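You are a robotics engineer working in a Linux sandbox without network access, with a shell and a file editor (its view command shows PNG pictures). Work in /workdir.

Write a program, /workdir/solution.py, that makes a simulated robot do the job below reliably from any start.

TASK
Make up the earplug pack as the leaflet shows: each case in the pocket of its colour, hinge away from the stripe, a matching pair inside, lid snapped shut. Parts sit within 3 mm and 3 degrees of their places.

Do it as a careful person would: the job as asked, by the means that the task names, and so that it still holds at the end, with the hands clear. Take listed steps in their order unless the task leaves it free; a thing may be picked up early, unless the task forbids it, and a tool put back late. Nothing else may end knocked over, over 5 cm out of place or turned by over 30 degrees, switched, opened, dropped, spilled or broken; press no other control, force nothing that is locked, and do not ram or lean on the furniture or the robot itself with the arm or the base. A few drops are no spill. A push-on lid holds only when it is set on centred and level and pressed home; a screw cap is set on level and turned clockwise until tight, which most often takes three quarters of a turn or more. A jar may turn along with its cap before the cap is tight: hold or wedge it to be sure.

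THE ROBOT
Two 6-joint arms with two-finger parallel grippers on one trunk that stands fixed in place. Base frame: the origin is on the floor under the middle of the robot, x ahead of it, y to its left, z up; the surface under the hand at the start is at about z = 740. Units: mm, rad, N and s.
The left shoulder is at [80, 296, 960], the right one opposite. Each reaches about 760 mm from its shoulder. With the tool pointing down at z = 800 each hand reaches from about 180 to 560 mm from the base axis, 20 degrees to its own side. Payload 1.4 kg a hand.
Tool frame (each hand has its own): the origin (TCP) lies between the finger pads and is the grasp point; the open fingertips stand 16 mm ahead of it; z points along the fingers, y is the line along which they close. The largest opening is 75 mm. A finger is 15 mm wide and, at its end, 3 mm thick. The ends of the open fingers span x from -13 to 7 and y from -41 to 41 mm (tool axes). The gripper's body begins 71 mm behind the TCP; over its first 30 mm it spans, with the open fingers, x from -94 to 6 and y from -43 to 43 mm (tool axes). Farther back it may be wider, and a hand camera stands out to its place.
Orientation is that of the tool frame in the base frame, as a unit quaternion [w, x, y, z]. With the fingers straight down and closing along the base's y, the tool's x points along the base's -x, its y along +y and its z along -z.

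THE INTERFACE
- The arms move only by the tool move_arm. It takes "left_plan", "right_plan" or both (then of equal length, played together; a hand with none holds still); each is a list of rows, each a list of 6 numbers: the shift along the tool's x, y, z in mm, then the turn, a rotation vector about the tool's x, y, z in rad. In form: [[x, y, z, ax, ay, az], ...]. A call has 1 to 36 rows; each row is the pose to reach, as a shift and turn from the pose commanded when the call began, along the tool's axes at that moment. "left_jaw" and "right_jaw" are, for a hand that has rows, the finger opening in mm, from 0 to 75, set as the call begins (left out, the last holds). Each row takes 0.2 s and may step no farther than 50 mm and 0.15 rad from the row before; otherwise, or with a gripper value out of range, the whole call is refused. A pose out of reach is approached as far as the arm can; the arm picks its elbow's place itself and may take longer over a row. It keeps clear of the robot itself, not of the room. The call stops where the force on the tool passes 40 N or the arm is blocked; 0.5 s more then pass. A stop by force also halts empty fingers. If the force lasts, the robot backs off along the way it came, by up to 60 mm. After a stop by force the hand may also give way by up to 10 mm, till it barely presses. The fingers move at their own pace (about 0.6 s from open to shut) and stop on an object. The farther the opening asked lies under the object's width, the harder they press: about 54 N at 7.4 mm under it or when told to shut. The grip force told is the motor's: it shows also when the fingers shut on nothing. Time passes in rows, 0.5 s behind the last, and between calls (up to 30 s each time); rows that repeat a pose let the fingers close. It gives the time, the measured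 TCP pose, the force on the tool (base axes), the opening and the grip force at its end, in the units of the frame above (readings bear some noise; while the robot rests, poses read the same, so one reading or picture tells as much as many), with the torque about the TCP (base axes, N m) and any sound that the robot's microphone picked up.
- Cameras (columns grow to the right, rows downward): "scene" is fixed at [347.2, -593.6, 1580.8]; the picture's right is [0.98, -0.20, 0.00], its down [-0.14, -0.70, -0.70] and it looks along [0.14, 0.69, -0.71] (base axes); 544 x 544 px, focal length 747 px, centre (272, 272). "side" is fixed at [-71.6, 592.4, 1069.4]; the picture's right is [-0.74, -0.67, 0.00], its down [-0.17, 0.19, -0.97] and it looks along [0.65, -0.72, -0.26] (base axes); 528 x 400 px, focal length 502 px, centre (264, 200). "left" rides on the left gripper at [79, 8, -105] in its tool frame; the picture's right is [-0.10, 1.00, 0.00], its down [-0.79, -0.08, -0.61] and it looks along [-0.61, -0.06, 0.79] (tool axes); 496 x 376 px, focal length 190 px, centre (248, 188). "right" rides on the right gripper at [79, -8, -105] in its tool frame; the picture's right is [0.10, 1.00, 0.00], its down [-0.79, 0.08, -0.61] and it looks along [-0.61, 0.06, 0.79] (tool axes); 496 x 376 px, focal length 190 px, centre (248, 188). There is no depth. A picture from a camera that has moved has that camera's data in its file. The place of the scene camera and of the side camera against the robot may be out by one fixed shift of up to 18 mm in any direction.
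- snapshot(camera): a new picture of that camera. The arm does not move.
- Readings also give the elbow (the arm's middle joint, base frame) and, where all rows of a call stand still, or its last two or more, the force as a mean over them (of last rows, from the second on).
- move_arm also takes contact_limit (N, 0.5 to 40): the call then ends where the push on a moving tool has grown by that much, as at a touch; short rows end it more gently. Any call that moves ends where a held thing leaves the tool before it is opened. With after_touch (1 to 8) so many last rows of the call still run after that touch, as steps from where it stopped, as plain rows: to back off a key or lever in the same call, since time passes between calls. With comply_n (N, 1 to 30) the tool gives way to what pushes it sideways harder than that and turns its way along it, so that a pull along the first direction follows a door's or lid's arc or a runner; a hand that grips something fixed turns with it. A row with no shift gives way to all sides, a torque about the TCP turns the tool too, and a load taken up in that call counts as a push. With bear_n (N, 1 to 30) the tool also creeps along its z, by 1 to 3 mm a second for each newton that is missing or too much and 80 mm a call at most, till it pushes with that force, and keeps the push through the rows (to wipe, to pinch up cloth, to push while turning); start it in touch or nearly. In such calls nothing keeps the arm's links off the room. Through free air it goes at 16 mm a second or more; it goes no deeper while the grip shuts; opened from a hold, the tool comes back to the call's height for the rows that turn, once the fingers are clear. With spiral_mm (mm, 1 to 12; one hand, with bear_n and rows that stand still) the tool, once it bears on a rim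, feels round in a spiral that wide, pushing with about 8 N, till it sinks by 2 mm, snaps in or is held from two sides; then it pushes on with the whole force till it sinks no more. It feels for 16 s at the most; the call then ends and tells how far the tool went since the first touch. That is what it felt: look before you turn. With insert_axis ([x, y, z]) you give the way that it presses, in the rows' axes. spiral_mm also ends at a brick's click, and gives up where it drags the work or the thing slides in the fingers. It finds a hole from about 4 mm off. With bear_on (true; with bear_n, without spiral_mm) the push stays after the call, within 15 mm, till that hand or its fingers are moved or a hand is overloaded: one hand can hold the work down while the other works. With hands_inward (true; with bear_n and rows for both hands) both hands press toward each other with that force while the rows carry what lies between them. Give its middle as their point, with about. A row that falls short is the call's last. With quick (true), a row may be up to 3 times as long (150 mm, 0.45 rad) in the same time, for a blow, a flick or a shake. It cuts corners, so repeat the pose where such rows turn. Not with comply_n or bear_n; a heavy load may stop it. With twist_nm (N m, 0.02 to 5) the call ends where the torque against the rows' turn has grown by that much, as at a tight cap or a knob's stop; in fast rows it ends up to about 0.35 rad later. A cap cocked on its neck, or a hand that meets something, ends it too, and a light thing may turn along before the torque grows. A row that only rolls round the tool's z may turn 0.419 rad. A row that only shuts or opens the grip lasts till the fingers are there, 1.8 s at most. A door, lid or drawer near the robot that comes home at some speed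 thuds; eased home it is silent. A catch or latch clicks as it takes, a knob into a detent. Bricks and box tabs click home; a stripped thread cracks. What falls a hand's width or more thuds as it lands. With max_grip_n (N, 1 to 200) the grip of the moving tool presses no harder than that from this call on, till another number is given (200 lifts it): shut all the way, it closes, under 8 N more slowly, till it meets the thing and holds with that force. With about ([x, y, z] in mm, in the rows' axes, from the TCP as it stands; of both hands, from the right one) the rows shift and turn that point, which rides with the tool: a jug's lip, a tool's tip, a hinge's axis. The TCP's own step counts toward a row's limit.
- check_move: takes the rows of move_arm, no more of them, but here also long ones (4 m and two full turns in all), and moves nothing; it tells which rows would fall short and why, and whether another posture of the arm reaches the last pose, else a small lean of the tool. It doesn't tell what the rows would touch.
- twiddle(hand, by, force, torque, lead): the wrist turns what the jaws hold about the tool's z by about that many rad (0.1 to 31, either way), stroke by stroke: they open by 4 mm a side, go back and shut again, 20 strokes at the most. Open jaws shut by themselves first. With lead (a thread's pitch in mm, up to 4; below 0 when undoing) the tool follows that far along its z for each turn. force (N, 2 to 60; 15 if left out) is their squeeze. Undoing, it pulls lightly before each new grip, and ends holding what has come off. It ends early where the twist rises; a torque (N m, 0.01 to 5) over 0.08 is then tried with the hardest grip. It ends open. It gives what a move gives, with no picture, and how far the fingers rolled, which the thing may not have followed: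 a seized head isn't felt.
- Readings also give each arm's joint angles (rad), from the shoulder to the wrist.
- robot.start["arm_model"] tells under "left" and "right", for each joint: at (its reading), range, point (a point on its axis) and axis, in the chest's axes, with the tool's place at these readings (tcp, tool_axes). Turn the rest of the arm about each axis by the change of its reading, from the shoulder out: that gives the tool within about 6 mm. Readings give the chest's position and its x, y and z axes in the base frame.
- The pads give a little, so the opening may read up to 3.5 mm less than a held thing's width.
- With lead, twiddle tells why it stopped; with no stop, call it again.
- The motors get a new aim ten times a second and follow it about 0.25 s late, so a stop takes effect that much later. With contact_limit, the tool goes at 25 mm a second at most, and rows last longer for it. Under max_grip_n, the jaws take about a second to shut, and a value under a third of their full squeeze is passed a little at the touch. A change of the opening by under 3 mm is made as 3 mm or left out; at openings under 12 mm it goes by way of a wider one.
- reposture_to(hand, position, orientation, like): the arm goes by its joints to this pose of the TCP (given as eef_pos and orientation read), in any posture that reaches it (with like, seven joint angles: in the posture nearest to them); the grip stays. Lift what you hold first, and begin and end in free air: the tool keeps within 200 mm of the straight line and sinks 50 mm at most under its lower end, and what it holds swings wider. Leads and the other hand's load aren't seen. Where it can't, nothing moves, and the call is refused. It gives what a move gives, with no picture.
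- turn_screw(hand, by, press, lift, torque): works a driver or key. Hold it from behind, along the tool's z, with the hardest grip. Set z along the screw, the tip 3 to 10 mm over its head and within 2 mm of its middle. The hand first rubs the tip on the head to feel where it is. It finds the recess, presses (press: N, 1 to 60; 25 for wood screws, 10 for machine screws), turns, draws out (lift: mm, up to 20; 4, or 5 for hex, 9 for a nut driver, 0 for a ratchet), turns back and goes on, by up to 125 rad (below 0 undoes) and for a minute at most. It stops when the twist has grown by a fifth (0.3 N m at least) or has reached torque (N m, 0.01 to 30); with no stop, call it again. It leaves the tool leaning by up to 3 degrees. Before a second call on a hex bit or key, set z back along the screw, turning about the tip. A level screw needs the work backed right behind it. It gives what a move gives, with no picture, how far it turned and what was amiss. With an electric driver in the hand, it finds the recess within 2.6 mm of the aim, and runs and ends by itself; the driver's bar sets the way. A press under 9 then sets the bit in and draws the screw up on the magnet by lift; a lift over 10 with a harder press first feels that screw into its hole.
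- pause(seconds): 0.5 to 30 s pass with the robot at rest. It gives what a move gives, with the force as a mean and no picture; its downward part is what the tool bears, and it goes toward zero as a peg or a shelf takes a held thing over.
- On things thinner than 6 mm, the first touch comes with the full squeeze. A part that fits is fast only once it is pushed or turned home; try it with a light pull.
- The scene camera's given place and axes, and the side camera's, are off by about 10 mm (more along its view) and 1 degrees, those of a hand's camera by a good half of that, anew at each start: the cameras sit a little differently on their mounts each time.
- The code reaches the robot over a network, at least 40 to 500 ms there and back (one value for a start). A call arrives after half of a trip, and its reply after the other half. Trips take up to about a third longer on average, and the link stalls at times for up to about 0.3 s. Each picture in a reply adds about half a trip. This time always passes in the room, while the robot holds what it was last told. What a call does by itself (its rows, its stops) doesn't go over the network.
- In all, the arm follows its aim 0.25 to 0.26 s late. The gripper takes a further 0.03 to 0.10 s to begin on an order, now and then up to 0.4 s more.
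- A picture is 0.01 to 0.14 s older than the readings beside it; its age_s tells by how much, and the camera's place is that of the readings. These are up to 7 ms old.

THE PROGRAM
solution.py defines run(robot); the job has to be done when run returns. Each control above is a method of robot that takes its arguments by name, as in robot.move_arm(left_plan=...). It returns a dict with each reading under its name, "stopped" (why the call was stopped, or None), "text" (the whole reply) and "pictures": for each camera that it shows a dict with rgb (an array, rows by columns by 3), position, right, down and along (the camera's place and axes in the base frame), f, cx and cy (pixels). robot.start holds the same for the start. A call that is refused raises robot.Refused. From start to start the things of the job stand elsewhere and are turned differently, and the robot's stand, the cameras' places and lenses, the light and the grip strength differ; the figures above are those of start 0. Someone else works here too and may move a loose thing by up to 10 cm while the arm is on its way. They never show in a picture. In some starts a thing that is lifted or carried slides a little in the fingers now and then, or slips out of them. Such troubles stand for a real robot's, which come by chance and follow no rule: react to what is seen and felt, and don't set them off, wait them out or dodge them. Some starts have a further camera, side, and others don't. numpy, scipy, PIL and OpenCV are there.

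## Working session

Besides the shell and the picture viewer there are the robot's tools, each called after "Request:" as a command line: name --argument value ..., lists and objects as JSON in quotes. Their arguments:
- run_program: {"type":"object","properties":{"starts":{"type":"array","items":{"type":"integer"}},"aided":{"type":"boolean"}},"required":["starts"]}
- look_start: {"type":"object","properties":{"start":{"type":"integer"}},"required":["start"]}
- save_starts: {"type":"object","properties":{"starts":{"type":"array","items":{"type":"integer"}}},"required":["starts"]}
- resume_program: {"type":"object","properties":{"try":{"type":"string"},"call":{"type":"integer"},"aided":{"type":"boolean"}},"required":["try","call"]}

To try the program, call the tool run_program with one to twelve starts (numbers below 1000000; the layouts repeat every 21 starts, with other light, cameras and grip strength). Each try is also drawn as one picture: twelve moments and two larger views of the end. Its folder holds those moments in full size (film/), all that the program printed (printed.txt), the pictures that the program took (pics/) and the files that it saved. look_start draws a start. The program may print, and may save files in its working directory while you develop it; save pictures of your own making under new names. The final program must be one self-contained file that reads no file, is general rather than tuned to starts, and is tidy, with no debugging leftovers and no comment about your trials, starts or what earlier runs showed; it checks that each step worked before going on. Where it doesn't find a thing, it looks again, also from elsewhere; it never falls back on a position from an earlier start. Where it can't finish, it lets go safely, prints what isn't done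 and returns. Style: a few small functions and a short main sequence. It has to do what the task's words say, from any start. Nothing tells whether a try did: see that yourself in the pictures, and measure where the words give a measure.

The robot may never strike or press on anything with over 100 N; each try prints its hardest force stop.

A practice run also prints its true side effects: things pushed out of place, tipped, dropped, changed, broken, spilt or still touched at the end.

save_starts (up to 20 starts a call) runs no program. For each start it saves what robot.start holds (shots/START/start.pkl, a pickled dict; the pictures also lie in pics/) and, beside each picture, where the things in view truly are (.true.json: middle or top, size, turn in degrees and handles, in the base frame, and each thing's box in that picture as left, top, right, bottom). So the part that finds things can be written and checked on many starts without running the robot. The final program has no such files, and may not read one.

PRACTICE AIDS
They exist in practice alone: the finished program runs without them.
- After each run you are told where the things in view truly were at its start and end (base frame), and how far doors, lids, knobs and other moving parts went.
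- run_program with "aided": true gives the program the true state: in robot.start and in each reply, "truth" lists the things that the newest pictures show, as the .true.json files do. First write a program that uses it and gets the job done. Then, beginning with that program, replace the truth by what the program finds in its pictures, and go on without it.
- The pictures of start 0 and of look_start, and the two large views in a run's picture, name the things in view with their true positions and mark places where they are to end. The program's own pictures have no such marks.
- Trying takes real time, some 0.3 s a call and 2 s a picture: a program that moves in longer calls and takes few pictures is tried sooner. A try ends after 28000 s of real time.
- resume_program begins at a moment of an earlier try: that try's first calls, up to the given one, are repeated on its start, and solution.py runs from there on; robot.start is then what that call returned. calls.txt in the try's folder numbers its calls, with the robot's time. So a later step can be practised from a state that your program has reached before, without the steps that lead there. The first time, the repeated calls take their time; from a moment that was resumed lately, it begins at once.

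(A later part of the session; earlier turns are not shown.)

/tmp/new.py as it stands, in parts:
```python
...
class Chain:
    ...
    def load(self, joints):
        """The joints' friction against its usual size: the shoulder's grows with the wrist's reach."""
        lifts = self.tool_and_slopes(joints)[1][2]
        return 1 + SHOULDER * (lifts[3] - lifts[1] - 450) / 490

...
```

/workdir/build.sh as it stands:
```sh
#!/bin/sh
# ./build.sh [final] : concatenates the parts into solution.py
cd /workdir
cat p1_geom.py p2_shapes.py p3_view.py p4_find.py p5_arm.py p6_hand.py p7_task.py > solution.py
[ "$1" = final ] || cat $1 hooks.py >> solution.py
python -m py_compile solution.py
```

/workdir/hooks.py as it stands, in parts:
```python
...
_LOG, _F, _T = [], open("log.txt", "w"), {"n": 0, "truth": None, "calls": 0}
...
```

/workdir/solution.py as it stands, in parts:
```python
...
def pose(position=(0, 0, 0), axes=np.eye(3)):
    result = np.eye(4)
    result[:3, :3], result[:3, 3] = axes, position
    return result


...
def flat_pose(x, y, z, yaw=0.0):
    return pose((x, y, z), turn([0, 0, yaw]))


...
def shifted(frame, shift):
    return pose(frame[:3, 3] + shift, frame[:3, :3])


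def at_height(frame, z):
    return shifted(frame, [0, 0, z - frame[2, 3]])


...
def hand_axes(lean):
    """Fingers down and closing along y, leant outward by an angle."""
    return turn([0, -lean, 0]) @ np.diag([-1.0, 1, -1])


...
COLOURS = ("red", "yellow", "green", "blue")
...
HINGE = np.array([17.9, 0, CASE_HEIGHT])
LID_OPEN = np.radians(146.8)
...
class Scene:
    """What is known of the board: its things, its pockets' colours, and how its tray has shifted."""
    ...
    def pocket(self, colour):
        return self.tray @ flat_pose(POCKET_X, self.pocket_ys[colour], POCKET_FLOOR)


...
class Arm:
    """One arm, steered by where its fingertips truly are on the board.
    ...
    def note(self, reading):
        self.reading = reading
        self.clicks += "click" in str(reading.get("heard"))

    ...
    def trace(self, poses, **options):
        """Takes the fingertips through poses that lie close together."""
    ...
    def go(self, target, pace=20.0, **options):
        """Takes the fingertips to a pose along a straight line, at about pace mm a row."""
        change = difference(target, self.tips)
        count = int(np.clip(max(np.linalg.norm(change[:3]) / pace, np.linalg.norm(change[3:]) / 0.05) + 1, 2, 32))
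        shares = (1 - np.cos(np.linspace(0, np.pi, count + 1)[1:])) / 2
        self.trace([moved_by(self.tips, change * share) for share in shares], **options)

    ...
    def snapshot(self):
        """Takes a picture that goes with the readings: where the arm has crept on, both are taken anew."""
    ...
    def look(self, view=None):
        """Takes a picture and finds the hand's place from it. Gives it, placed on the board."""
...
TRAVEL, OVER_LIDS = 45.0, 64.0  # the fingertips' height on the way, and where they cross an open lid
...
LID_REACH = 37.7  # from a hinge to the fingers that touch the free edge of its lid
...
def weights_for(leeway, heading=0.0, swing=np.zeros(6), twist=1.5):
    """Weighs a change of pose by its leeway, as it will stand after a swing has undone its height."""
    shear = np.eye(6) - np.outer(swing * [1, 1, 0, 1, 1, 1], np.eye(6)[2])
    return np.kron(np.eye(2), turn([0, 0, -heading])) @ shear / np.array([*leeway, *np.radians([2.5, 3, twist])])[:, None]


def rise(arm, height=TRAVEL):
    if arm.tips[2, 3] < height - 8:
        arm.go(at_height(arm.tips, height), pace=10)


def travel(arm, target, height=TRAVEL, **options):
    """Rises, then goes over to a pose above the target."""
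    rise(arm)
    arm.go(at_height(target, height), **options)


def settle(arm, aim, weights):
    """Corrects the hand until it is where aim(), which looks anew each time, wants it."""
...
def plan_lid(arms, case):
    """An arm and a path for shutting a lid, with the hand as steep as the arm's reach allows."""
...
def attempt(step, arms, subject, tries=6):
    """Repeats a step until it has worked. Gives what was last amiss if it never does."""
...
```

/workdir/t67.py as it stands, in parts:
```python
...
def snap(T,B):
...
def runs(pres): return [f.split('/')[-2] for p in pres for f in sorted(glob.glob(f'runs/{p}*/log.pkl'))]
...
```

```bash
cd /workdir && ls runs/056*/drops.pkl runs/044*/drops.pkl runs/043*/drops.pkl 2>/dev/null; python - <<'E'
import pickle,glob,numpy as np
from collections import defaultdict
np.set_printoptions(precision=1,suppress=True,linewidth=200)
R=defaultdict(list)
for f in sorted(glob.glob('runs/056*/drops.pkl')):
    for r in pickle.load(open(f,'rb')):
        if 'bad' not in r: R[r['name']].append(r)
for n in sorted(R):
    X=R[n];print(n,len(X),'w',np.mean([r['w'] for r in X],0),'zg %.1f'%np.mean([r['zg'] for r in X]))
    print('  gap ',' '.join('%2d%s'%(r['b'][0,1]-r['b'][1,1],''.join('LR'[j] for j in (0,1) if abs(r['b'][j,4]-r['a'][j,4])>15)) for r in X))
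    print('  drop',' '.join('%2d'%(r['a'][:,2].mean()-r['b'][:,2].mean()) for r in X))
    d=np.array([r['b']-r['a'] for r in X]);print('  dyaw',d[:,:,3].mean(0),d[:,:,3].std(0),'dx',d[:,:,0].mean(0),d[:,:,0].std(0),'dy',d[:,:,1].mean(0))
E
```

```text
runs/043_start3/drops.pkl
runs/044_start10/drops.pkl
runs/044_start12/drops.pkl
runs/044_start3/drops.pkl
runs/044_start5/drops.pkl
runs/056_start1131/drops.pkl
runs/056_start1132/drops.pkl
runs/056_start1133/drops.pkl
runs/056_start1134/drops.pkl
A 19 w [21.8 21.8 24.8] zg -0.1
  gap  12 11 11 11 13 12 12 11 11 13 12 12 11 11 13 13 11 11 11
  drop  5  5  4  5  5  4  6  4  3  4  5  5  2  4  5  6  5  6  4
  dyaw [-6.1 -9.1] [25.4 32.2] dx [-0.4 -0.8] [1.1 1.4] dy [ 0.4 -0.1]
B 18 w [21.8 21.8 26. ] zg -0.3
  gap  12 12 12 18L 16R 12 16R 16R 16L 15 12 12 11 14 16R 12 14 17R
  drop  5  6  4  4  5  6  6  5  4  5  6  3  3  5  5  5  5  5
  dyaw [ -4.4 -11.7] [14.4 44. ] dx [-0.4 -1.3] [1.3 1.6] dy [ 1.1 -1.9]
C 17 w [21.7 21.7 27.7] zg -0.3
  gap  16R 11 12 17R 13LR 13LR 16R 22LR 12 16R 11 12 22LR 16R 15R 11 12
  drop  3  5  5  5  5  5  5  6  5  5  6  5  4  5  6  6  5
  dyaw [1.1 2. ] [18.4  4.4] dx [-0.3 -0.6] [0.5 0.9] dy [ 1.2 -2.1]
D 21 w [21.9 21.8 29.7] zg -0.2
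  gap  11 12 11 12 13 21LR 12 16R 17R 14 16R 12 16L 16L 21LR 12 11 11 12 14 17R
  drop  5  5  2  5  4  7  5  5  7  6  5  8  3  6  5  6  6  6  4  4  6
  dyaw [ 1.1 -3.2] [24.4 49.6] dx [-0.5 -0.1] [0.9 0.4] dy [ 1.3 -1.7]
E 18 w [21.5 21.4 24.4] zg -0.2
  gap  12 12 13 13 12 11 11 12 12 12 11 13 12 12 13 11 11 12
  drop  4  4  5  6  4  5  4  6  6  5  4  5  4  5  5  5  5  4
  dyaw [-1.3  1.2] [ 2.8 22. ] dx [ 0.2 -0.6] [0.8 0.7] dy [ 0.6 -0.3]
```

```bash
cd /workdir
cat > e30.py <<'E'
# lid sweep variants on plugs that have room to roll
PLUG_DRIFT = flat_pose(0, -1.35, 0, np.radians(1.1))
OVER_RIM = 16.8
VARIANTS = {"A": {}, "E": dict(pre=1.5, opening=19), "D": dict(pre=7, opening=19), "S": dict(rate=3, opening=19)}
def vpath(case, lean, pre=3.5, rate=1, opening=14):
    outward = np.exp(1j * lean)
    run_up = LID_REACH * np.exp(1j * (np.pi - LID_OPEN)) + outward * np.array([7 - 19j, 6 - 16j, 4.5 - 13j, 2.5 - 9.5j, -5.5j, 0.5 - pre - 1.5j])
    sweep = (LID_REACH - pre) * np.exp(1j * np.linspace(np.radians(39), lean + np.radians(81), 14)) - 2
    tips = np.append(run_up, sweep) - 10j * outward
    carry_on = abs(tips[-1] + 2) * np.exp(1j * np.linspace(np.angle(tips[-1] + 2), np.radians(162), 8)[1:]) - 2
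    tips = np.append(tips, carry_on)[:22]
    s = np.linspace(0, 21, int(21 * rate) + 1)
    tips = np.interp(s, np.arange(22), tips.real) + 1j * np.interp(s, np.arange(22), tips.imag)
    return [case.pose @ pose(HINGE + (tip.real, 0, tip.imag), hand_axes(lean)) for tip in tips]
def peek(arm, tag, **k):
    arm.robot.snapshot(camera=arm.side)
    _LOG.append(dict(peek=tag, n=_T["calls"], truth=_T["truth"], tips=arm.tips, **k))
def run(robot):
    scene = Scene()
    arms = [Arm(robot, "left", scene), Arm(robot, "right", scene)]
    for arm in arms: attempt(survey, arms, arm)
    for step, colour in product((seat_case, fill_case), COLOURS): attempt(step, arms, colour)
    count = int(os.getcwd()[-3:]); names = list(VARIANTS)
    for k, colour in enumerate(COLOURS):
        case = scene.cases[colour]; case.pose = scene.pocket(colour)
        arm, path = plan_lid(arms, case); lean = np.arctan2(path[0][0, 2], -path[0][2, 2])
        name = names[(count + k) % len(names)]; V = VARIANTS[name]
        rise(arm, OVER_LIDS + 3); travel(arm, path[0], OVER_LIDS, opening=V.get("opening", 14))
        try:
            arm.look(); arm.go(shifted(path[0], [1, 0, 10]), pace=8); arm.look(); arm.go(path[0], pace=4)
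            for rep in range(4):
                settle(arm, lambda: (arm.look(), path[0])[1], weights_for((2, 2, 2)))
                p = vpath(case, lean, **V)
                peek(arm, "before", k=k, name=name, rep=rep)
                arm.trace(p[1:], touching=True); peek(arm, "after", k=k, name=name, rep=rep)
                arm.trace(p[-2::-1], touching=True); peek(arm, "back", k=k, name=name, rep=rep)
        except Trouble as e: note("TROUBLE in reps", e)
        arm.go(at_height(shifted(path[0], [1, 0, 0]), OVER_LIDS), pace=8)
        arm.go(shifted(arm.tips, [-60, 0, 0])); arm.look(); peek(arm, "end", k=k, name="")
E
cat > t86.py <<'E'
from t67 import *
from collections import defaultdict
R=defaultdict(list)
for run in runs(sys.argv[1:]):
    L=load(run);B=[np.array(u['centre']) for d in L for u in d.get('truth') or [] if u['name']=='earplug board'][0]
    P=[d for d in L if 'peek' in d and d.get('name')]
    for k in range(4):
        Q=[d for d in P if d['k']==k]
        if not Q: continue
        S=[snap(d['truth'],B) for d in Q];line=[]
        for a,b,sa,sb in zip(Q,Q[1:],S,S[1:]):
            if a['peek']=='back' or k not in sa or k not in sb: continue
            y=sa[k][:,1]-sa['c',k][1];d=sb[k]-sa[k];rolled=np.abs(d[:,3])>15
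            l=[u['now'] for u in b['truth'] if u['name']==COLOURS[k]+' case lid']
            R[a['name'],a['peek']].append((np.abs(y).min()<=5.1 and y[0]-y[1]<13,rolled.any(),d[~rolled,2].mean() if not rolled.all() else 0,l[0] if l else -1,a['rep']))
            line.append(('*' if rolled.any() else '')+'%d,%d'%tuple(y))
        if os.environ.get('V'): print(run[-4:],k,Q[0]['name'],' '.join(line))
for key in sorted(R):
    X=np.array(R[key],float);r=X[:,0]>0
    print(key,'at risk %d/%d'%(X[r,1].sum(),r.sum()),'first %d/%d'%(X[r&(X[:,4]==0),1].sum(),(r&(X[:,4]==0)).sum()),'others %d/%d'%(X[~r,1].sum(),(~r).sum()),'dyaw %.2f±%.2f'%(X[:,2].mean(),X[:,2].std()),'missed',(X[:,3]>100).sum() if key[1]=='before' else '')
E
./build.sh e30.py && md5sum old/v12/solution.py
```

```text
fa9fec8ade7ea6832c54ed858e7c44a8  old/v12/solution.py
```

Request:
run_program --starts '[1154,1155,1156,1157,1158,1159,1160,1161,1162,1163,1164,1165]' --aided true

```text
start 1154: the program ran to its end; ended at 929 s after 543 calls; force stops 0; side effects: none; picture: runs/060_start1154/film.png
truly, at the start (base frame, mm): tinted case middle [535.0, 195.0, 756.0], turned -90.0 degrees; silicone plug middle [438.0, -78.0, 766.0], turned -90.0 degrees; silicone plug middle [438.0, 186.0, 766.0], turned -90.0 degrees; tinted case middle [535.0, -205.0, 756.0], turned -90.0 degrees; silicone plug middle [438.0, 90.0, 766.0], turned -90.0 degrees; silicone plug middle [438.0, -174.0, 766.0], turned -90.0 degrees; tinted case middle [535.0, 265.0, 756.0], turned -90.0 degrees; silicone plug middle [438.0, 138.0, 766.0], turned -90.0 degrees; silicone plug middle [438.0, -30.0, 766.0], turned -90.0 degrees; tinted case middle [535.0, -135.0, 756.0], turned -90.0 degrees; silicone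 plug middle [438.0, -126.0, 766.0], turned -90.0 degrees; silicone plug middle [438.0, 234.0, 766.0], turned -90.0 degrees; red case lid middle [571.0, 195.0, 767.0], turned to 146.3 degrees (shut 0.0, open 170.0); green case lid middle [571.0, 265.0, 767.0], turned to 146.3 degrees (shut 0.0, open 170.0); earplug board middle [510.0, 30.0, 751.0], turned -90.0 degrees; pack tray middle [540.0, 30.0, 755.0], turned -90.0 degrees
truly, at the end (base frame, mm): tinted case middle [543.0, 112.0, 760.0], turned -90.0 degrees; silicone plug middle [542.0, 102.0, 763.0], turned -90.0 degrees; silicone plug middle [543.0, 117.0, 763.0], turned -86.0 degrees; tinted case middle [544.0, 58.0, 760.0], turned -90.0 degrees; silicone plug middle [545.0, 65.0, 763.0], turned -89.0 degrees; silicone plug middle [544.0, 53.0, 763.0], turned -88.0 degrees; tinted case middle [543.0, 3.0, 760.0], turned -90.0 degrees; silicone plug middle [544.0, 10.0, 763.0], turned -80.0 degrees; silicone plug middle [544.0, -6.0, 763.0], turned -92.0 degrees; tinted case middle [543.0, -53.0, 760.0], turned -90.0 degrees; silicone plug middle [543.0, -62.0, 763.0], turned -90.0 degrees; silicone plug middle [542.0, -48.0, 763.0], turned -83.0 degrees; blue case lid middle [579.0, -53.0, 772.0], turned to 144.8 degrees (shut 0.0, open 170.0); green case lid middle [579.0, 2.0, 772.0], turned to 145.7 degrees (shut 0.0, open 170.0); pack tray middle [539.0, 30.0, 755.0], turned -90.0 degrees; earplug board middle [510.0, 30.0, 751.0], turned -90.0 degrees
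truly, parts that move: red case lid turns from 0 (shut) to 170 (open) degrees: 146.3 at the start, 35.5 to 147 on the way, 145.2 at the end; green case lid turns from 0 (shut) to 170 (open) degrees: 146.3 at the start, 15.4 to 147.7 on the way, 145.7 at the end; yellow case lid turns from 0 (shut) to 170 (open) degrees: 146.3 at the start, 144.6 to 156.5 on the way, 155.2 at the end; blue case lid turns from 0 (shut) to 170 (open) degrees: 146.3 at the start, 27.4 to 148 on the way, 144.8 at the end

start 1155: the program ran to its end; ended at 1027 s after 644 calls; force stops 0; side effects: none; picture: runs/060_start1155/film.png
truly, at the start (base frame, mm): tinted case middle [535.0, 245.0, 756.0], turned -90.0 degrees; silicone plug middle [438.0, -28.0, 766.0], turned -90.0 degrees; silicone plug middle [438.0, 236.0, 766.0], turned -90.0 degrees; tinted case middle [535.0, -155.0, 756.0], turned -90.0 degrees; silicone plug middle [438.0, 140.0, 766.0], turned -90.0 degrees; silicone plug middle [438.0, -124.0, 766.0], turned -90.0 degrees; tinted case middle [535.0, 315.0, 756.0], turned -90.0 degrees; silicone plug middle [438.0, 188.0, 766.0], turned -90.0 degrees; silicone plug middle [438.0, 20.0, 766.0], turned -90.0 degrees; tinted case middle [535.0, -85.0, 756.0], turned -90.0 degrees; silicone plug middle [438.0, -76.0, 766.0], turned -90.0 degrees; silicone plug middle [438.0, 284.0, 766.0], turned -90.0 degrees; yellow pyjama top middle [480.0, -566.0, 768.0], its own corners (two of the hem, then the upper outer ends) [[417.0, -548.0, 742.0], [446.0, -635.0, 742.0], [476.0, -662.0, 741.0], [436.0, -483.0, 741.0]], the middle of its top edge [580.0, -586.0, 742.0], 20% lying open; earplug board middle [510.0, 80.0, 751.0], turned -90.0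 degrees; pack tray middle [540.0, 80.0, 755.0], turned -90.0 degrees; red case lid middle [571.0, 245.0, 767.0], turned to 146.3 degrees (shut 0.0, open 170.0)
truly, at the end (base frame, mm): tinted case middle [543.0, 163.0, 760.0], turned -89.0 degrees; silicone plug middle [544.0, 159.0, 763.0], turned -90.0 degrees; silicone plug middle [544.0, 170.0, 763.0], turned -90.0 degrees; tinted case middle [543.0, 107.0, 760.0], turned -90.0 degrees; silicone plug middle [542.0, 114.0, 763.0], turned -83.0 degrees; silicone plug middle [544.0, 98.0, 763.0], turned -91.0 degrees; tinted case middle [543.0, 52.0, 760.0], turned -90.0 degrees; silicone plug middle [543.0, 61.0, 763.0], turned -90.0 degrees; silicone plug middle [541.0, 47.0, 763.0], turned -88.0 degrees; tinted case middle [543.0, -3.0, 760.0], turned -90.0 degrees; silicone plug middle [543.0, -13.0, 763.0], turned -90.0 degrees; silicone plug middle [542.0, -1.0, 763.0], turned -89.0 degrees; blue case lid middle [579.0, -3.0, 772.0], turned to 144.8 degrees (shut 0.0, open 170.0); green case lid middle [579.0, 52.0, 772.0], turned to 145.6 degrees (shut 0.0, open 170.0); pack tray middle [539.0, 80.0, 755.0], turned -90.0 degrees; earplug board middle [510.0, 80.0, 751.0], turned -90.0 degrees
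truly, parts that move: red case lid turns from 0 (shut) to 170 (open) degrees: 146.3 at the start, 31.9 to 147.2 on the way, 145.5 at the end; yellow case lid turns from 0 (shut) to 170 (open) degrees: 146.3 at the start, 30.6 to 148.5 on the way, 146.3 at the end; green case lid turns from 0 (shut) to 170 (open) degrees: 146.3 at the start, 25.6 to 148.6 on the way, 145.6 at the end; blue case lid turns from 0 (shut) to 170 (open) degrees: 146.3 at the start, 21.9 to 148.8 on the way, 144.8 at the end

start 1156: the program ran to its end; ended at 1011 s after 593 calls; force stops 0; side effects: none; picture: runs/060_start1156/film.png
truly, at the start (base frame, mm): tinted case middle [535.0, 145.0, 756.0], turned -90.0 degrees; silicone plug middle [438.0, -128.0, 766.0], turned -90.0 degrees; silicone plug middle [438.0, 136.0, 766.0], turned -90.0 degrees; tinted case middle [535.0, -255.0, 756.0], turned -90.0 degrees; silicone plug middle [438.0, 40.0, 766.0], turned -90.0 degrees; silicone plug middle [438.0, -224.0, 766.0], turned -90.0 degrees; tinted case middle [535.0, 215.0, 756.0], turned -90.0 degrees; silicone plug middle [438.0, 88.0, 766.0], turned -90.0 degrees; silicone plug middle [438.0, -80.0, 766.0], turned -90.0 degrees; tinted case middle [535.0, -185.0, 756.0], turned -90.0 degrees; silicone plug middle [438.0, -176.0, 766.0], turned -90.0 degrees; silicone plug middle [438.0, 184.0, 766.0], turned -90.0 degrees; red case lid middle [571.0, 145.0, 767.0], turned to 146.3 degrees (shut 0.0, open 170.0); earplug board middle [510.0, -20.0, 751.0], turned -90.0 degrees; yellow pyjama top middle [480.0, -666.0, 768.0], its own corners (two of the hem, then the upper outer ends) [[417.0, -648.0, 742.0], [446.0, -736.0, 742.0], [477.0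, -763.0, 741.0], [437.0, -583.0, 741.0]], the middle of its top edge [583.0, -689.0, 754.0], 21% lying open; green case lid middle [571.0, 215.0, 767.0], turned to 146.3 degrees (shut 0.0, open 170.0)
truly, at the end (base frame, mm): tinted case middle [543.0, 61.0, 760.0], turned -90.0 degrees; silicone plug middle [543.0, 52.0, 763.0], turned -88.0 degrees; silicone plug middle [544.0, 64.0, 763.0], turned -88.0 degrees; tinted case middle [543.0, 7.0, 760.0], turned -90.0 degrees; silicone plug middle [544.0, 15.0, 763.0], turned -91.0 degrees; silicone plug middle [544.0, 3.0, 763.0], turned -91.0 degrees; tinted case middle [543.0, -48.0, 760.0], turned -90.0 degrees; silicone plug middle [544.0, -42.0, 763.0], turned -87.0 degrees; silicone plug middle [543.0, -57.0, 763.0], turned -90.0 degrees; tinted case middle [543.0, -103.0, 760.0], turned -90.0 degrees; silicone plug middle [543.0, -112.0, 763.0], turned -89.0 degrees; silicone plug middle [541.0, -96.0, 763.0], turned -84.0 degrees; blue case lid middle [579.0, -103.0, 772.0], turned to 144.7 degrees (shut 0.0, open 170.0); green case lid middle [579.0, -48.0, 771.0], turned to 146.5 degrees (shut 0.0, open 170.0); pack tray middle [539.0, -20.0, 755.0], turned -90.0 degrees; earplug board middle [510.0, -20.0, 751.0], turned -90.0 degrees
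truly, parts that move: red case lid turns from 0 (shut) to 170 (open) degrees: 146.3 at the start, 29.3 to 147.2 on the way, 145.5 at the end; green case lid turns from 0 (shut) to 170 (open) degrees: 146.3 at the start, 15.6 to 148 on the way, 146.5 at the end; yellow case lid turns from 0 (shut) to 170 (open) degrees: 146.3 at the start, 26.6 to 147.6 on the way, 147.1 at the end; blue case lid turns from 0 (shut) to 170 (open) degrees: 146.3 at the start, 27.7 to 148.3 on the way, 144.7 at the end

start 1157: the program ran to its end; ended at 952 s after 570 calls; force stops 0; side effects: none; picture: runs/060_start1157/film.png
truly, at the start (base frame, mm): tinted case middle [535.0, 245.0, 756.0], turned -90.0 degrees; silicone plug middle [438.0, -28.0, 766.0], turned -90.0 degrees; silicone plug middle [438.0, 236.0, 766.0], turned -90.0 degrees; tinted case middle [535.0, -155.0, 756.0], turned -90.0 degrees; silicone plug middle [438.0, 140.0, 766.0], turned -90.0 degrees; silicone plug middle [438.0, -124.0, 766.0], turned -90.0 degrees; tinted case middle [535.0, 315.0, 756.0], turned -90.0 degrees; silicone plug middle [438.0, 188.0, 766.0], turned -90.0 degrees; silicone plug middle [438.0, 20.0, 766.0], turned -90.0 degrees; tinted case middle [535.0, -85.0, 756.0], turned -90.0 degrees; silicone plug middle [438.0, -76.0, 766.0], turned -90.0 degrees; silicone plug middle [438.0, 284.0, 766.0], turned -90.0 degrees; earplug board middle [510.0, 80.0, 751.0], turned -90.0 degrees; pack tray middle [540.0, 80.0, 755.0], turned -90.0 degrees; red case lid middle [571.0, 245.0, 767.0], turned to 146.3 degrees (shut 0.0, open 170.0); green case lid middle [571.0, 315.0, 767.0], turned to 146.3 degrees (shut 0.0, open 170.0)
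truly, at the end (base frame, mm): tinted case middle [543.0, 163.0, 760.0], turned -90.0 degrees; silicone plug middle [542.0, 154.0, 763.0], turned -90.0 degrees; silicone plug middle [544.0, 171.0, 763.0], turned -86.0 degrees; tinted case middle [543.0, 107.0, 760.0], turned -90.0 degrees; silicone plug middle [543.0, 113.0, 763.0], turned -87.0 degrees; silicone plug middle [543.0, 97.0, 763.0], turned -90.0 degrees; tinted case middle [543.0, 53.0, 760.0], turned -89.0 degrees; silicone plug middle [544.0, 59.0, 763.0], turned -88.0 degrees; silicone plug middle [543.0, 47.0, 763.0], turned -84.0 degrees; tinted case middle [543.0, -2.0, 760.0], turned -90.0 degrees; silicone plug middle [543.0, -7.0, 763.0], turned -89.0 degrees; silicone plug middle [543.0, 5.0, 763.0], turned -85.0 degrees; blue case lid middle [579.0, -2.0, 772.0], turned to 145.1 degrees (shut 0.0, open 170.0); green case lid middle [580.0, 54.0, 768.0], turned to 155.9 degrees (shut 0.0, open 170.0); pack tray middle [539.0, 80.0, 755.0], turned -90.0 degrees; earplug board middle [510.0, 80.0, 751.0], turned -90.0 degrees
truly, parts that move: red case lid turns from 0 (shut) to 170 (open) degrees: 146.3 at the start, 39.1 to 156.3 on the way, 154.6 at the end; green case lid turns from 0 (shut) to 170 (open) degrees: 146.3 at the start, 25.7 to 156.7 on the way, 155.9 at the end; yellow case lid turns from 0 (shut) to 170 (open) degrees: 146.3 at the start, 28 to 147.6 on the way, 146.5 at the end; blue case lid turns from 0 (shut) to 170 (open) degrees: 146.3 at the start, 15.1 to 148.4 on the way, 145.1 at the end

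start 1158: the program ran to its end; ended at 1271 s after 601 calls; force stops 0; side effects: none; picture: runs/060_start1158/film.png
truly, at the start (base frame, mm): tinted case middle [535.0, 195.0, 756.0], turned -90.0 degrees; silicone plug middle [438.0, -78.0, 766.0], turned -90.0 degrees; silicone plug middle [438.0, 186.0, 766.0], turned -90.0 degrees; tinted case middle [535.0, -205.0, 756.0], turned -90.0 degrees; silicone plug middle [438.0, 90.0, 766.0], turned -90.0 degrees; silicone plug middle [438.0, -174.0, 766.0], turned -90.0 degrees; tinted case middle [535.0, 265.0, 756.0], turned -90.0 degrees; silicone plug middle [438.0, 138.0, 766.0], turned -90.0 degrees; silicone plug middle [438.0, -30.0, 766.0], turned -90.0 degrees; tinted case middle [535.0, -135.0, 756.0], turned -90.0 degrees; silicone plug middle [438.0, -126.0, 766.0], turned -90.0 degrees; silicone plug middle [438.0, 234.0, 766.0], turned -90.0 degrees; blue case lid middle [571.0, -135.0, 767.0], turned to 146.3 degrees (shut 0.0, open 170.0); earplug board middle [510.0, 30.0, 751.0], turned -90.0 degrees; yellow case lid middle [571.0, -205.0, 767.0], turned to 146.3 degrees (shut 0.0, open 170.0); pack tray middle [540.0, 30.0, 755.0], turned -90.0 degrees
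truly, at the end (base frame, mm): tinted case middle [543.0, 112.0, 760.0], turned -90.0 degrees; silicone plug middle [544.0, 103.0, 763.0], turned -90.0 degrees; silicone plug middle [544.0, 119.0, 763.0], turned -90.0 degrees; tinted case middle [543.0, 58.0, 760.0], turned -90.0 degrees; silicone plug middle [544.0, 66.0, 763.0], turned -82.0 degrees; silicone plug middle [544.0, 51.0, 763.0], turned -80.0 degrees; tinted case middle [543.0, 3.0, 760.0], turned -90.0 degrees; silicone plug middle [540.0, 11.0, 763.0], turned -92.0 degrees; silicone plug middle [541.0, -2.0, 763.0], turned -85.0 degrees; tinted case middle [543.0, -53.0, 760.0], turned -91.0 degrees; silicone plug middle [542.0, -59.0, 763.0], turned -93.0 degrees; silicone plug middle [543.0, -46.0, 763.0], turned -88.0 degrees; blue case lid middle [579.0, -53.0, 772.0], turned to 144.8 degrees (shut 0.0, open 170.0); green case lid middle [579.0, 3.0, 772.0], turned to 145.7 degrees (shut 0.0, open 170.0); pack tray middle [539.0, 31.0, 755.0], turned -90.0 degrees; earplug board middle [510.0, 30.0, 751.0], turned -90.0 degrees
truly, parts that move: blue case lid turns from 0 (shut) to 170 (open) degrees: 146.3 at the start, 25.2 to 148.8 on the way, 144.8 at the end; yellow case lid turns from 0 (shut) to 170 (open) degrees: 146.3 at the start, 26 to 156.8 on the way, 146.2 at the end; green case lid turns from 0 (shut) to 170 (open) degrees: 146.3 at the start, 21.7 to 148.5 on the way, 145.7 at the end; red case lid turns from 0 (shut) to 170 (open) degrees: 146.3 at the start, 23.1 to 147.6 on the way, 146.8 at the end

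start 1159: the program ran to its end; ended at 1058 s after 556 calls; force stops 0; side effects: none; picture: runs/060_start1159/film.png
truly, at the start (base frame, mm): tinted case middle [535.0, 95.0, 756.0], turned -90.0 degrees; silicone plug middle [438.0, -178.0, 766.0], turned -90.0 degrees; silicone plug middle [438.0, 86.0, 766.0], turned -90.0 degrees; tinted case middle [535.0, -305.0, 756.0], turned -90.0 degrees; silicone plug middle [438.0, -10.0, 766.0], turned -90.0 degrees; silicone plug middle [438.0, -274.0, 766.0], turned -90.0 degrees; tinted case middle [535.0, 165.0, 756.0], turned -90.0 degrees; silicone plug middle [438.0, 38.0, 766.0], turned -90.0 degrees; silicone plug middle [438.0, -130.0, 766.0], turned -90.0 degrees; tinted case middle [535.0, -235.0, 756.0], turned -90.0 degrees; silicone plug middle [438.0, -226.0, 766.0], turned -90.0 degrees; silicone plug middle [438.0, 134.0, 766.0], turned -90.0 degrees; earplug board middle [510.0, -70.0, 751.0], turned -90.0 degrees; pack tray middle [540.0, -70.0, 755.0], turned -90.0 degrees; blue case lid middle [571.0, -235.0, 767.0], turned to 146.3 degrees (shut 0.0, open 170.0); yellow case lid middle [571.0, -305.0, 767.0], turned to 146.3 degrees (shut 0.0, open 170.0)
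truly, at the end (base frame, mm): tinted case middle [543.0, 12.0, 760.0], turned -90.0 degrees; silicone plug middle [543.0, 6.0, 763.0], turned -94.0 degrees; silicone plug middle [542.0, 19.0, 763.0], turned -86.0 degrees; tinted case middle [543.0, -42.0, 760.0], turned -90.0 degrees; silicone plug middle [543.0, -35.0, 763.0], turned -87.0 degrees; silicone plug middle [542.0, -51.0, 763.0], turned -89.0 degrees; tinted case middle [545.0, -97.0, 760.0], turned -90.0 degrees; silicone plug middle [545.0, -92.0, 763.0], turned -86.0 degrees; silicone plug middle [544.0, -107.0, 763.0], turned -90.0 degrees; tinted case middle [543.0, -152.0, 760.0], turned -90.0 degrees; silicone plug middle [542.0, -157.0, 763.0], turned -87.0 degrees; silicone plug middle [543.0, -144.0, 763.0], turned -87.0 degrees; blue case lid middle [579.0, -152.0, 772.0], turned to 144.8 degrees (shut 0.0, open 170.0); green case lid middle [581.0, -97.0, 768.0], turned to 155.7 degrees (shut 0.0, open 170.0); pack tray middle [539.0, -70.0, 755.0], turned -90.0 degrees; earplug board middle [510.0, -70.0, 751.0], turned -90.0 degrees
truly, parts that move: blue case lid turns from 0 (shut) to 170 (open) degrees: 146.3 at the start, 38 to 148.6 on the way, 144.8 at the end; yellow case lid turns from 0 (shut) to 170 (open) degrees: 146.3 at the start, 29.6 to 148.3 on the way, 146 at the end; green case lid turns from 0 (shut) to 170 (open) degrees: 146.3 at the start, 145.4 to 156.6 on the way, 155.7 at the end; red case lid turns from 0 (shut) to 170 (open) degrees: 146.3 at the start, 19.7 to 147.3 on the way, 145.5 at the end

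start 1160: the program ran to its end; ended at 1156 s after 656 calls; force stops 0; side effects: none; picture: runs/060_start1160/film.png
truly, at the start (base frame, mm): tinted case middle [535.0, 195.0, 756.0], turned -90.0 degrees; silicone plug middle [438.0, -78.0, 766.0], turned -90.0 degrees; silicone plug middle [438.0, 186.0, 766.0], turned -90.0 degrees; tinted case middle [535.0, -205.0, 756.0], turned -90.0 degrees; silicone plug middle [438.0, 90.0, 766.0], turned -90.0 degrees; silicone plug middle [438.0, -174.0, 766.0], turned -90.0 degrees; tinted case middle [535.0, 265.0, 756.0], turned -90.0 degrees; silicone plug middle [438.0, 138.0, 766.0], turned -90.0 degrees; silicone plug middle [438.0, -30.0, 766.0], turned -90.0 degrees; tinted case middle [535.0, -135.0, 756.0], turned -90.0 degrees; silicone plug middle [438.0, -126.0, 766.0], turned -90.0 degrees; silicone plug middle [438.0, 234.0, 766.0], turned -90.0 degrees; red case lid middle [571.0, 195.0, 767.0], turned to 146.3 degrees (shut 0.0, open 170.0); green case lid middle [571.0, 265.0, 767.0], turned to 146.3 degrees (shut 0.0, open 170.0); blue case lid middle [571.0, -135.0, 767.0], turned to 146.3 degrees (shut 0.0, open 170.0); earplug board middle [510.0, 30.0, 751.0], turned -90.0 degrees
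truly, at the end (base frame, mm): tinted case middle [543.0, 113.0, 760.0], turned -90.0 degrees; silicone plug middle [544.0, 103.0, 763.0], turned -90.0 degrees; silicone plug middle [543.0, 119.0, 763.0], turned -87.0 degrees; tinted case middle [543.0, 59.0, 760.0], turned -89.0 degrees; silicone plug middle [544.0, 66.0, 763.0], turned -87.0 degrees; silicone plug middle [544.0, 54.0, 763.0], turned -90.0 degrees; tinted case middle [543.0, 3.0, 760.0], turned -90.0 degrees; silicone plug middle [543.0, 8.0, 763.0], turned -84.0 degrees; silicone plug middle [543.0, -7.0, 763.0], turned -90.0 degrees; tinted case middle [543.0, -51.0, 760.0], turned -90.0 degrees; silicone plug middle [544.0, -61.0, 763.0], turned -90.0 degrees; silicone plug middle [545.0, -46.0, 763.0], turned -81.0 degrees; blue case lid middle [579.0, -51.0, 772.0], turned to 144.7 degrees (shut 0.0, open 170.0); green case lid middle [579.0, 3.0, 771.0], turned to 146.5 degrees (shut 0.0, open 170.0); pack tray middle [539.0, 31.0, 755.0], turned -90.0 degrees; earplug board middle [510.0, 30.0, 751.0], turned -90.0 degrees
truly, parts that move: red case lid turns from 0 (shut) to 170 (open) degrees: 146.3 at the start, 33.4 to 147.2 on the way, 146.2 at the end; green case lid turns from 0 (shut) to 170 (open) degrees: 146.3 at the start, 20.2 to 148 on the way, 146.5 at the end; blue case lid turns from 0 (shut) to 170 (open) degrees: 146.3 at the start, 26.8 to 148.3 on the way, 144.7 at the end; yellow case lid turns from 0 (shut) to 170 (open) degrees: 146.3 at the start, 26.2 to 147.6 on the way, 147.1 at the end

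start 1161: the program ran to its end; ended at 1003 s after 610 calls; force stops 0; side effects: none; picture: runs/060_start1161/film.png
truly, at the start (base frame, mm): tinted case middle [535.0, 195.0, 756.0], turned -90.0 degrees; silicone plug middle [438.0, -78.0, 766.0], turned -90.0 degrees; silicone plug middle [438.0, 186.0, 766.0], turned -90.0 degrees; tinted case middle [535.0, -205.0, 756.0], turned -90.0 degrees; silicone plug middle [438.0, 90.0, 766.0], turned -90.0 degrees; silicone plug middle [438.0, -174.0, 766.0], turned -90.0 degrees; tinted case middle [535.0, 265.0, 756.0], turned -90.0 degrees; silicone plug middle [438.0, 138.0, 766.0], turned -90.0 degrees; silicone plug middle [438.0, -30.0, 766.0], turned -90.0 degrees; tinted case middle [535.0, -135.0, 756.0], turned -90.0 degrees; silicone plug middle [438.0, -126.0, 766.0], turned -90.0 degrees; silicone plug middle [438.0, 234.0, 766.0], turned -90.0 degrees; yellow pyjama top middle [480.0, -616.0, 769.0], its own corners (two of the hem, then the upper outer ends) [[417.0, -598.0, 742.0], [446.0, -686.0, 742.0], [477.0, -713.0, 741.0], [437.0, -533.0, 741.0]], the middle of its top edge [580.0, -633.0, 747.0], 20% lying open; green case lid middle [571.0, 265.0, 767.0], turned to 146.3 degrees (shut 0.0, open 170.0); yellow case lid middle [571.0, -205.0, 767.0], turned to 146.3 degrees (shut 0.0, open 170.0); folded pyjama top middle [667.0, -505.0, 782.0], turned 89.0 degrees
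truly, at the end (base frame, mm): tinted case middle [543.0, 114.0, 760.0], turned -89.0 degrees; silicone plug middle [542.0, 104.0, 763.0], turned -89.0 degrees; silicone plug middle [544.0, 120.0, 763.0], turned -88.0 degrees; tinted case middle [543.0, 58.0, 760.0], turned -90.0 degrees; silicone plug middle [543.0, 63.0, 763.0], turned -88.0 degrees; silicone plug middle [544.0, 48.0, 763.0], turned -90.0 degrees; tinted case middle [543.0, 4.0, 760.0], turned -89.0 degrees; silicone plug middle [543.0, 11.0, 763.0], turned -85.0 degrees; silicone plug middle [543.0, -5.0, 763.0], turned -91.0 degrees; tinted case middle [543.0, -51.0, 760.0], turned -90.0 degrees; silicone plug middle [541.0, -57.0, 763.0], turned -86.0 degrees; silicone plug middle [544.0, -45.0, 763.0], turned -96.0 degrees; blue case lid middle [579.0, -51.0, 772.0], turned to 144.8 degrees (shut 0.0, open 170.0); green case lid middle [579.0, 5.0, 772.0], turned to 145.7 degrees (shut 0.0, open 170.0); pack tray middle [539.0, 31.0, 755.0], turned -90.0 degrees; earplug board middle [510.0, 30.0, 751.0], turned -90.0 degrees
truly, parts that move: green case lid turns from 0 (shut) to 170 (open) degrees: 146.3 at the start, 16.5 to 148.1 on the way, 145.7 at the end; yellow case lid turns from 0 (shut) to 170 (open) degrees: 146.3 at the start, 21.1 to 148.5 on the way, 147 at the end; blue case lid turns from 0 (shut) to 170 (open) degrees: 146.3 at the start, 22.6 to 148.9 on the way, 144.8 at the end; red case lid turns from 0 (shut) to 170 (open) degrees: 146.3 at the start, 34.1 to 147.6 on the way, 147.1 at the end

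start 1162: the program ran to its end; ended at 953 s after 558 calls; force stops 0; side effects: none; picture: runs/060_start1162/film.png
truly, at the start (base frame, mm): tinted case middle [535.0, 195.0, 756.0], turned -90.0 degrees; silicone plug middle [438.0, -78.0, 766.0], turned -90.0 degrees; silicone plug middle [438.0, 186.0, 766.0], turned -90.0 degrees; tinted case middle [535.0, -205.0, 756.0], turned -90.0 degrees; silicone plug middle [438.0, 90.0, 766.0], turned -90.0 degrees; silicone plug middle [438.0, -174.0, 766.0], turned -90.0 degrees; tinted case middle [535.0, 265.0, 756.0], turned -90.0 degrees; silicone plug middle [438.0, 138.0, 766.0], turned -90.0 degrees; silicone plug middle [438.0, -30.0, 766.0], turned -90.0 degrees; tinted case middle [535.0, -135.0, 756.0], turned -90.0 degrees; silicone plug middle [438.0, -126.0, 766.0], turned -90.0 degrees; silicone plug middle [438.0, 234.0, 766.0], turned -90.0 degrees; blue case lid middle [571.0, -135.0, 767.0], turned to 146.3 degrees (shut 0.0, open 170.0); yellow case lid middle [571.0, -205.0, 767.0], turned to 146.3 degrees (shut 0.0, open 170.0); earplug board middle [510.0, 30.0, 751.0], turned -90.0 degrees; pack tray middle [540.0, 30.0, 755.0], turned -90.0 degrees
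truly, at the end (base frame, mm): tinted case middle [543.0, 112.0, 760.0], turned -90.0 degrees; silicone plug middle [543.0, 103.0, 763.0], turned -90.0 degrees; silicone plug middle [542.0, 119.0, 763.0], turned -87.0 degrees; tinted case middle [543.0, 58.0, 760.0], turned -89.0 degrees; silicone plug middle [542.0, 63.0, 763.0], turned -85.0 degrees; silicone plug middle [543.0, 49.0, 763.0], turned -90.0 degrees; tinted case middle [543.0, 3.0, 760.0], turned -90.0 degrees; silicone plug middle [544.0, 11.0, 763.0], turned -86.0 degrees; silicone plug middle [541.0, -5.0, 763.0], turned -89.0 degrees; tinted case middle [543.0, -53.0, 760.0], turned -90.0 degrees; silicone plug middle [541.0, -57.0, 763.0], turned -92.0 degrees; silicone plug middle [544.0, -46.0, 763.0], turned -92.0 degrees; blue case lid middle [579.0, -53.0, 772.0], turned to 144.8 degrees (shut 0.0, open 170.0); green case lid middle [579.0, 3.0, 772.0], turned to 145.6 degrees (shut 0.0, open 170.0); pack tray middle [539.0, 30.0, 755.0], turned -90.0 degrees; earplug board middle [510.0, 30.0, 751.0], turned -90.0 degrees
truly, parts that move: blue case lid turns from 0 (shut) to 170 (open) degrees: 146.3 at the start, 23.1 to 148.8 on the way, 144.8 at the end; yellow case lid turns from 0 (shut) to 170 (open) degrees: 146.3 at the start, 20.6 to 147.8 on the way, 146.1 at the end; red case lid turns from 0 (shut) to 170 (open) degrees: 146.3 at the start, 29.5 to 147.1 on the way, 147 at the end; green case lid turns from 0 (shut) to 170 (open) degrees: 146.3 at the start, 16.1 to 148.6 on the way, 145.6 at the end

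start 1163: the program ran to its end; ended at 1060 s after 571 calls; force stops 0; side effects: none; picture: runs/060_start1163/film.png
truly, at the start (base frame, mm): tinted case middle [535.0, 195.0, 756.0], turned -90.0 degrees; silicone plug middle [438.0, -78.0, 766.0], turned -90.0 degrees; silicone plug middle [438.0, 186.0, 766.0], turned -90.0 degrees; tinted case middle [535.0, -205.0, 756.0], turned -90.0 degrees; silicone plug middle [438.0, 90.0, 766.0], turned -90.0 degrees; silicone plug middle [438.0, -174.0, 766.0], turned -90.0 degrees; tinted case middle [535.0, 265.0, 756.0], turned -90.0 degrees; silicone plug middle [438.0, 138.0, 766.0], turned -90.0 degrees; silicone plug middle [438.0, -30.0, 766.0], turned -90.0 degrees; tinted case middle [535.0, -135.0, 756.0], turned -90.0 degrees; silicone plug middle [438.0, -126.0, 766.0], turned -90.0 degrees; silicone plug middle [438.0, 234.0, 766.0], turned -90.0 degrees; blue case lid middle [571.0, -135.0, 767.0], turned to 146.3 degrees (shut 0.0, open 170.0); yellow case lid middle [571.0, -205.0, 767.0], turned to 146.3 degrees (shut 0.0, open 170.0); earplug board middle [510.0, 30.0, 751.0], turned -90.0 degrees; pack tray middle [540.0, 30.0, 755.0], turned -90.0 degrees
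truly, at the end (base frame, mm): tinted case middle [543.0, 112.0, 760.0], turned -90.0 degrees; silicone plug middle [545.0, 102.0, 763.0], turned -90.0 degrees; silicone plug middle [544.0, 119.0, 763.0], turned -89.0 degrees; tinted case middle [543.0, 57.0, 760.0], turned -90.0 degrees; silicone plug middle [544.0, 65.0, 763.0], turned -87.0 degrees; silicone plug middle [545.0, 48.0, 763.0], turned -92.0 degrees; tinted case middle [543.0, 3.0, 760.0], turned -90.0 degrees; silicone plug middle [545.0, 8.0, 763.0], turned -87.0 degrees; silicone plug middle [543.0, -7.0, 763.0], turned -90.0 degrees; tinted case middle [543.0, -52.0, 760.0], turned -90.0 degrees; silicone plug middle [542.0, -61.0, 763.0], turned -93.0 degrees; silicone plug middle [544.0, -45.0, 763.0], turned -87.0 degrees; blue case lid middle [579.0, -52.0, 772.0], turned to 144.8 degrees (shut 0.0, open 170.0); green case lid middle [579.0, 2.0, 771.0], turned to 146.0 degrees (shut 0.0, open 170.0); pack tray middle [539.0, 30.0, 755.0], turned -90.0 degrees; earplug board middle [510.0, 30.0, 751.0], turned -90.0 degrees
truly, parts that move: blue case lid turns from 0 (shut) to 170 (open) degrees: 146.3 at the start, 22.2 to 148.8 on the way, 144.8 at the end; yellow case lid turns from 0 (shut) to 170 (open) degrees: 146.3 at the start, 24.6 to 148.3 on the way, 146.2 at the end; red case lid turns from 0 (shut) to 170 (open) degrees: 146.3 at the start, 30.2 to 147.1 on the way, 145.5 at the end; green case lid turns from 0 (shut) to 170 (open) degrees: 146.3 at the start, 21.7 to 148.5 on the way, 146 at the end

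start 1164: the program ran to its end; ended at 1088 s after 640 calls; force stops 0; side effects: none; picture: runs/060_start1164/film.png
truly, at the start (base frame, mm): tinted case middle [535.0, 195.0, 756.0], turned -90.0 degrees; silicone plug middle [438.0, -78.0, 766.0], turned -90.0 degrees; silicone plug middle [438.0, 186.0, 766.0], turned -90.0 degrees; tinted case middle [535.0, -205.0, 756.0], turned -90.0 degrees; silicone plug middle [438.0, 90.0, 766.0], turned -90.0 degrees; silicone plug middle [438.0, -174.0, 766.0], turned -90.0 degrees; tinted case middle [535.0, 265.0, 756.0], turned -90.0 degrees; silicone plug middle [438.0, 138.0, 766.0], turned -90.0 degrees; silicone plug middle [438.0, -30.0, 766.0], turned -90.0 degrees; tinted case middle [535.0, -135.0, 756.0], turned -90.0 degrees; silicone plug middle [438.0, -126.0, 766.0], turned -90.0 degrees; silicone plug middle [438.0, 234.0, 766.0], turned -90.0 degrees; red case lid middle [571.0, 195.0, 767.0], turned to 146.3 degrees (shut 0.0, open 170.0); green case lid middle [571.0, 265.0, 767.0], turned to 146.3 degrees (shut 0.0, open 170.0); earplug board middle [510.0, 30.0, 751.0], turned -90.0 degrees; yellow pyjama top middle [479.0, -616.0, 768.0], its own corners (two of the hem, then the upper outer ends) [[417.0, -598.0, 742.0], [445.0, -686.0, 742.0], [476.0, -713.0, 741.0], [436.0, -533.0, 741.0]], the middle of its top edge [579.0, -639.0, 754.0], 20% lying open
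truly, at the end (base frame, mm): tinted case middle [543.0, 112.0, 760.0], turned -90.0 degrees; silicone plug middle [542.0, 102.0, 763.0], turned -90.0 degrees; silicone plug middle [544.0, 118.0, 763.0], turned -86.0 degrees; tinted case middle [543.0, 58.0, 760.0], turned -89.0 degrees; silicone plug middle [543.0, 65.0, 763.0], turned -87.0 degrees; silicone plug middle [543.0, 49.0, 763.0], turned -89.0 degrees; tinted case middle [543.0, 3.0, 760.0], turned -90.0 degrees; silicone plug middle [543.0, 9.0, 763.0], turned -93.0 degrees; silicone plug middle [542.0, -3.0, 763.0], turned -91.0 degrees; tinted case middle [543.0, -52.0, 760.0], turned -90.0 degrees; silicone plug middle [544.0, -56.0, 763.0], turned -87.0 degrees; silicone plug middle [543.0, -44.0, 763.0], turned 91.0 degrees; blue case lid middle [579.0, -52.0, 772.0], turned to 144.7 degrees (shut 0.0, open 170.0); green case lid middle [579.0, 3.0, 771.0], turned to 146.5 degrees (shut 0.0, open 170.0); pack tray middle [539.0, 30.0, 755.0], turned -90.0 degrees; earplug board middle [510.0, 30.0, 751.0], turned -90.0 degrees
truly, parts that move: red case lid turns from 0 (shut) to 170 (open) degrees: 146.3 at the start, 30.6 to 147.4 on the way, 146.1 at the end; green case lid turns from 0 (shut) to 170 (open) degrees: 146.3 at the start, 18.7 to 148.2 on the way, 146.5 at the end; yellow case lid turns from 0 (shut) to 170 (open) degrees: 146.3 at the start, 22.5 to 147.9 on the way, 147.8 at the end; blue case lid turns from 0 (shut) to 170 (open) degrees: 146.3 at the start, 25.2 to 148.6 on the way, 144.7 at the end

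start 1165: the program ran to its end; ended at 1187 s after 585 calls; force stops 0; side effects: none; picture: runs/060_start1165/film.png
truly, at the start (base frame, mm): tinted case middle [535.0, 145.0, 756.0], turned -90.0 degrees; silicone plug middle [438.0, -128.0, 766.0], turned -90.0 degrees; silicone plug middle [438.0, 136.0, 766.0], turned -90.0 degrees; tinted case middle [535.0, -255.0, 756.0], turned -90.0 degrees; silicone plug middle [438.0, 40.0, 766.0], turned -90.0 degrees; silicone plug middle [438.0, -224.0, 766.0], turned -90.0 degrees; tinted case middle [535.0, 215.0, 756.0], turned -90.0 degrees; silicone plug middle [438.0, 88.0, 766.0], turned -90.0 degrees; silicone plug middle [438.0, -80.0, 766.0], turned -90.0 degrees; tinted case middle [535.0, -185.0, 756.0], turned -90.0 degrees; silicone plug middle [438.0, -176.0, 766.0], turned -90.0 degrees; silicone plug middle [438.0, 184.0, 766.0], turned -90.0 degrees; blue case lid middle [571.0, -185.0, 767.0], turned to 146.3 degrees (shut 0.0, open 170.0); earplug board middle [510.0, -20.0, 751.0], turned -90.0 degrees; yellow case lid middle [571.0, -255.0, 767.0], turned to 146.3 degrees (shut 0.0, open 170.0); pack tray middle [540.0, -20.0, 755.0], turned -90.0 degrees
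truly, at the end (base frame, mm): tinted case middle [543.0, 62.0, 760.0], turned -90.0 degrees; silicone plug middle [543.0, 56.0, 763.0], turned -84.0 degrees; silicone plug middle [543.0, 69.0, 763.0], turned -86.0 degrees; tinted case middle [543.0, 6.0, 760.0], turned -90.0 degrees; silicone plug middle [543.0, 12.0, 763.0], turned -91.0 degrees; silicone plug middle [543.0, -3.0, 763.0], turned -92.0 degrees; tinted case middle [544.0, -49.0, 760.0], turned -90.0 degrees; silicone plug middle [543.0, -43.0, 763.0], turned -83.0 degrees; silicone plug middle [545.0, -58.0, 763.0], turned -90.0 degrees; tinted case middle [543.0, -103.0, 760.0], turned -90.0 degrees; silicone plug middle [544.0, -112.0, 763.0], turned -90.0 degrees; silicone plug middle [543.0, -96.0, 763.0], turned -83.0 degrees; blue case lid middle [579.0, -103.0, 772.0], turned to 144.8 degrees (shut 0.0, open 170.0); green case lid middle [581.0, -49.0, 768.0], turned to 155.5 degrees (shut 0.0, open 170.0); pack tray middle [539.0, -21.0, 755.0], turned -90.0 degrees; earplug board middle [510.0, -20.0, 751.0], turned -90.0 degrees
truly, parts that move: blue case lid turns from 0 (shut) to 170 (open) degrees: 146.3 at the start, 28.5 to 148.4 on the way, 144.8 at the end; yellow case lid turns from 0 (shut) to 170 (open) degrees: 146.3 at the start, 16.7 to 147.9 on the way, 146 at the end; red case lid turns from 0 (shut) to 170 (open) degrees: 146.3 at the start, 32.3 to 147.4 on the way, 146.8 at the end; green case lid turns from 0 (shut) to 170 (open) degrees: 146.3 at the start, 144.8 to 156.7 on the way, 155.5 at the end
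```

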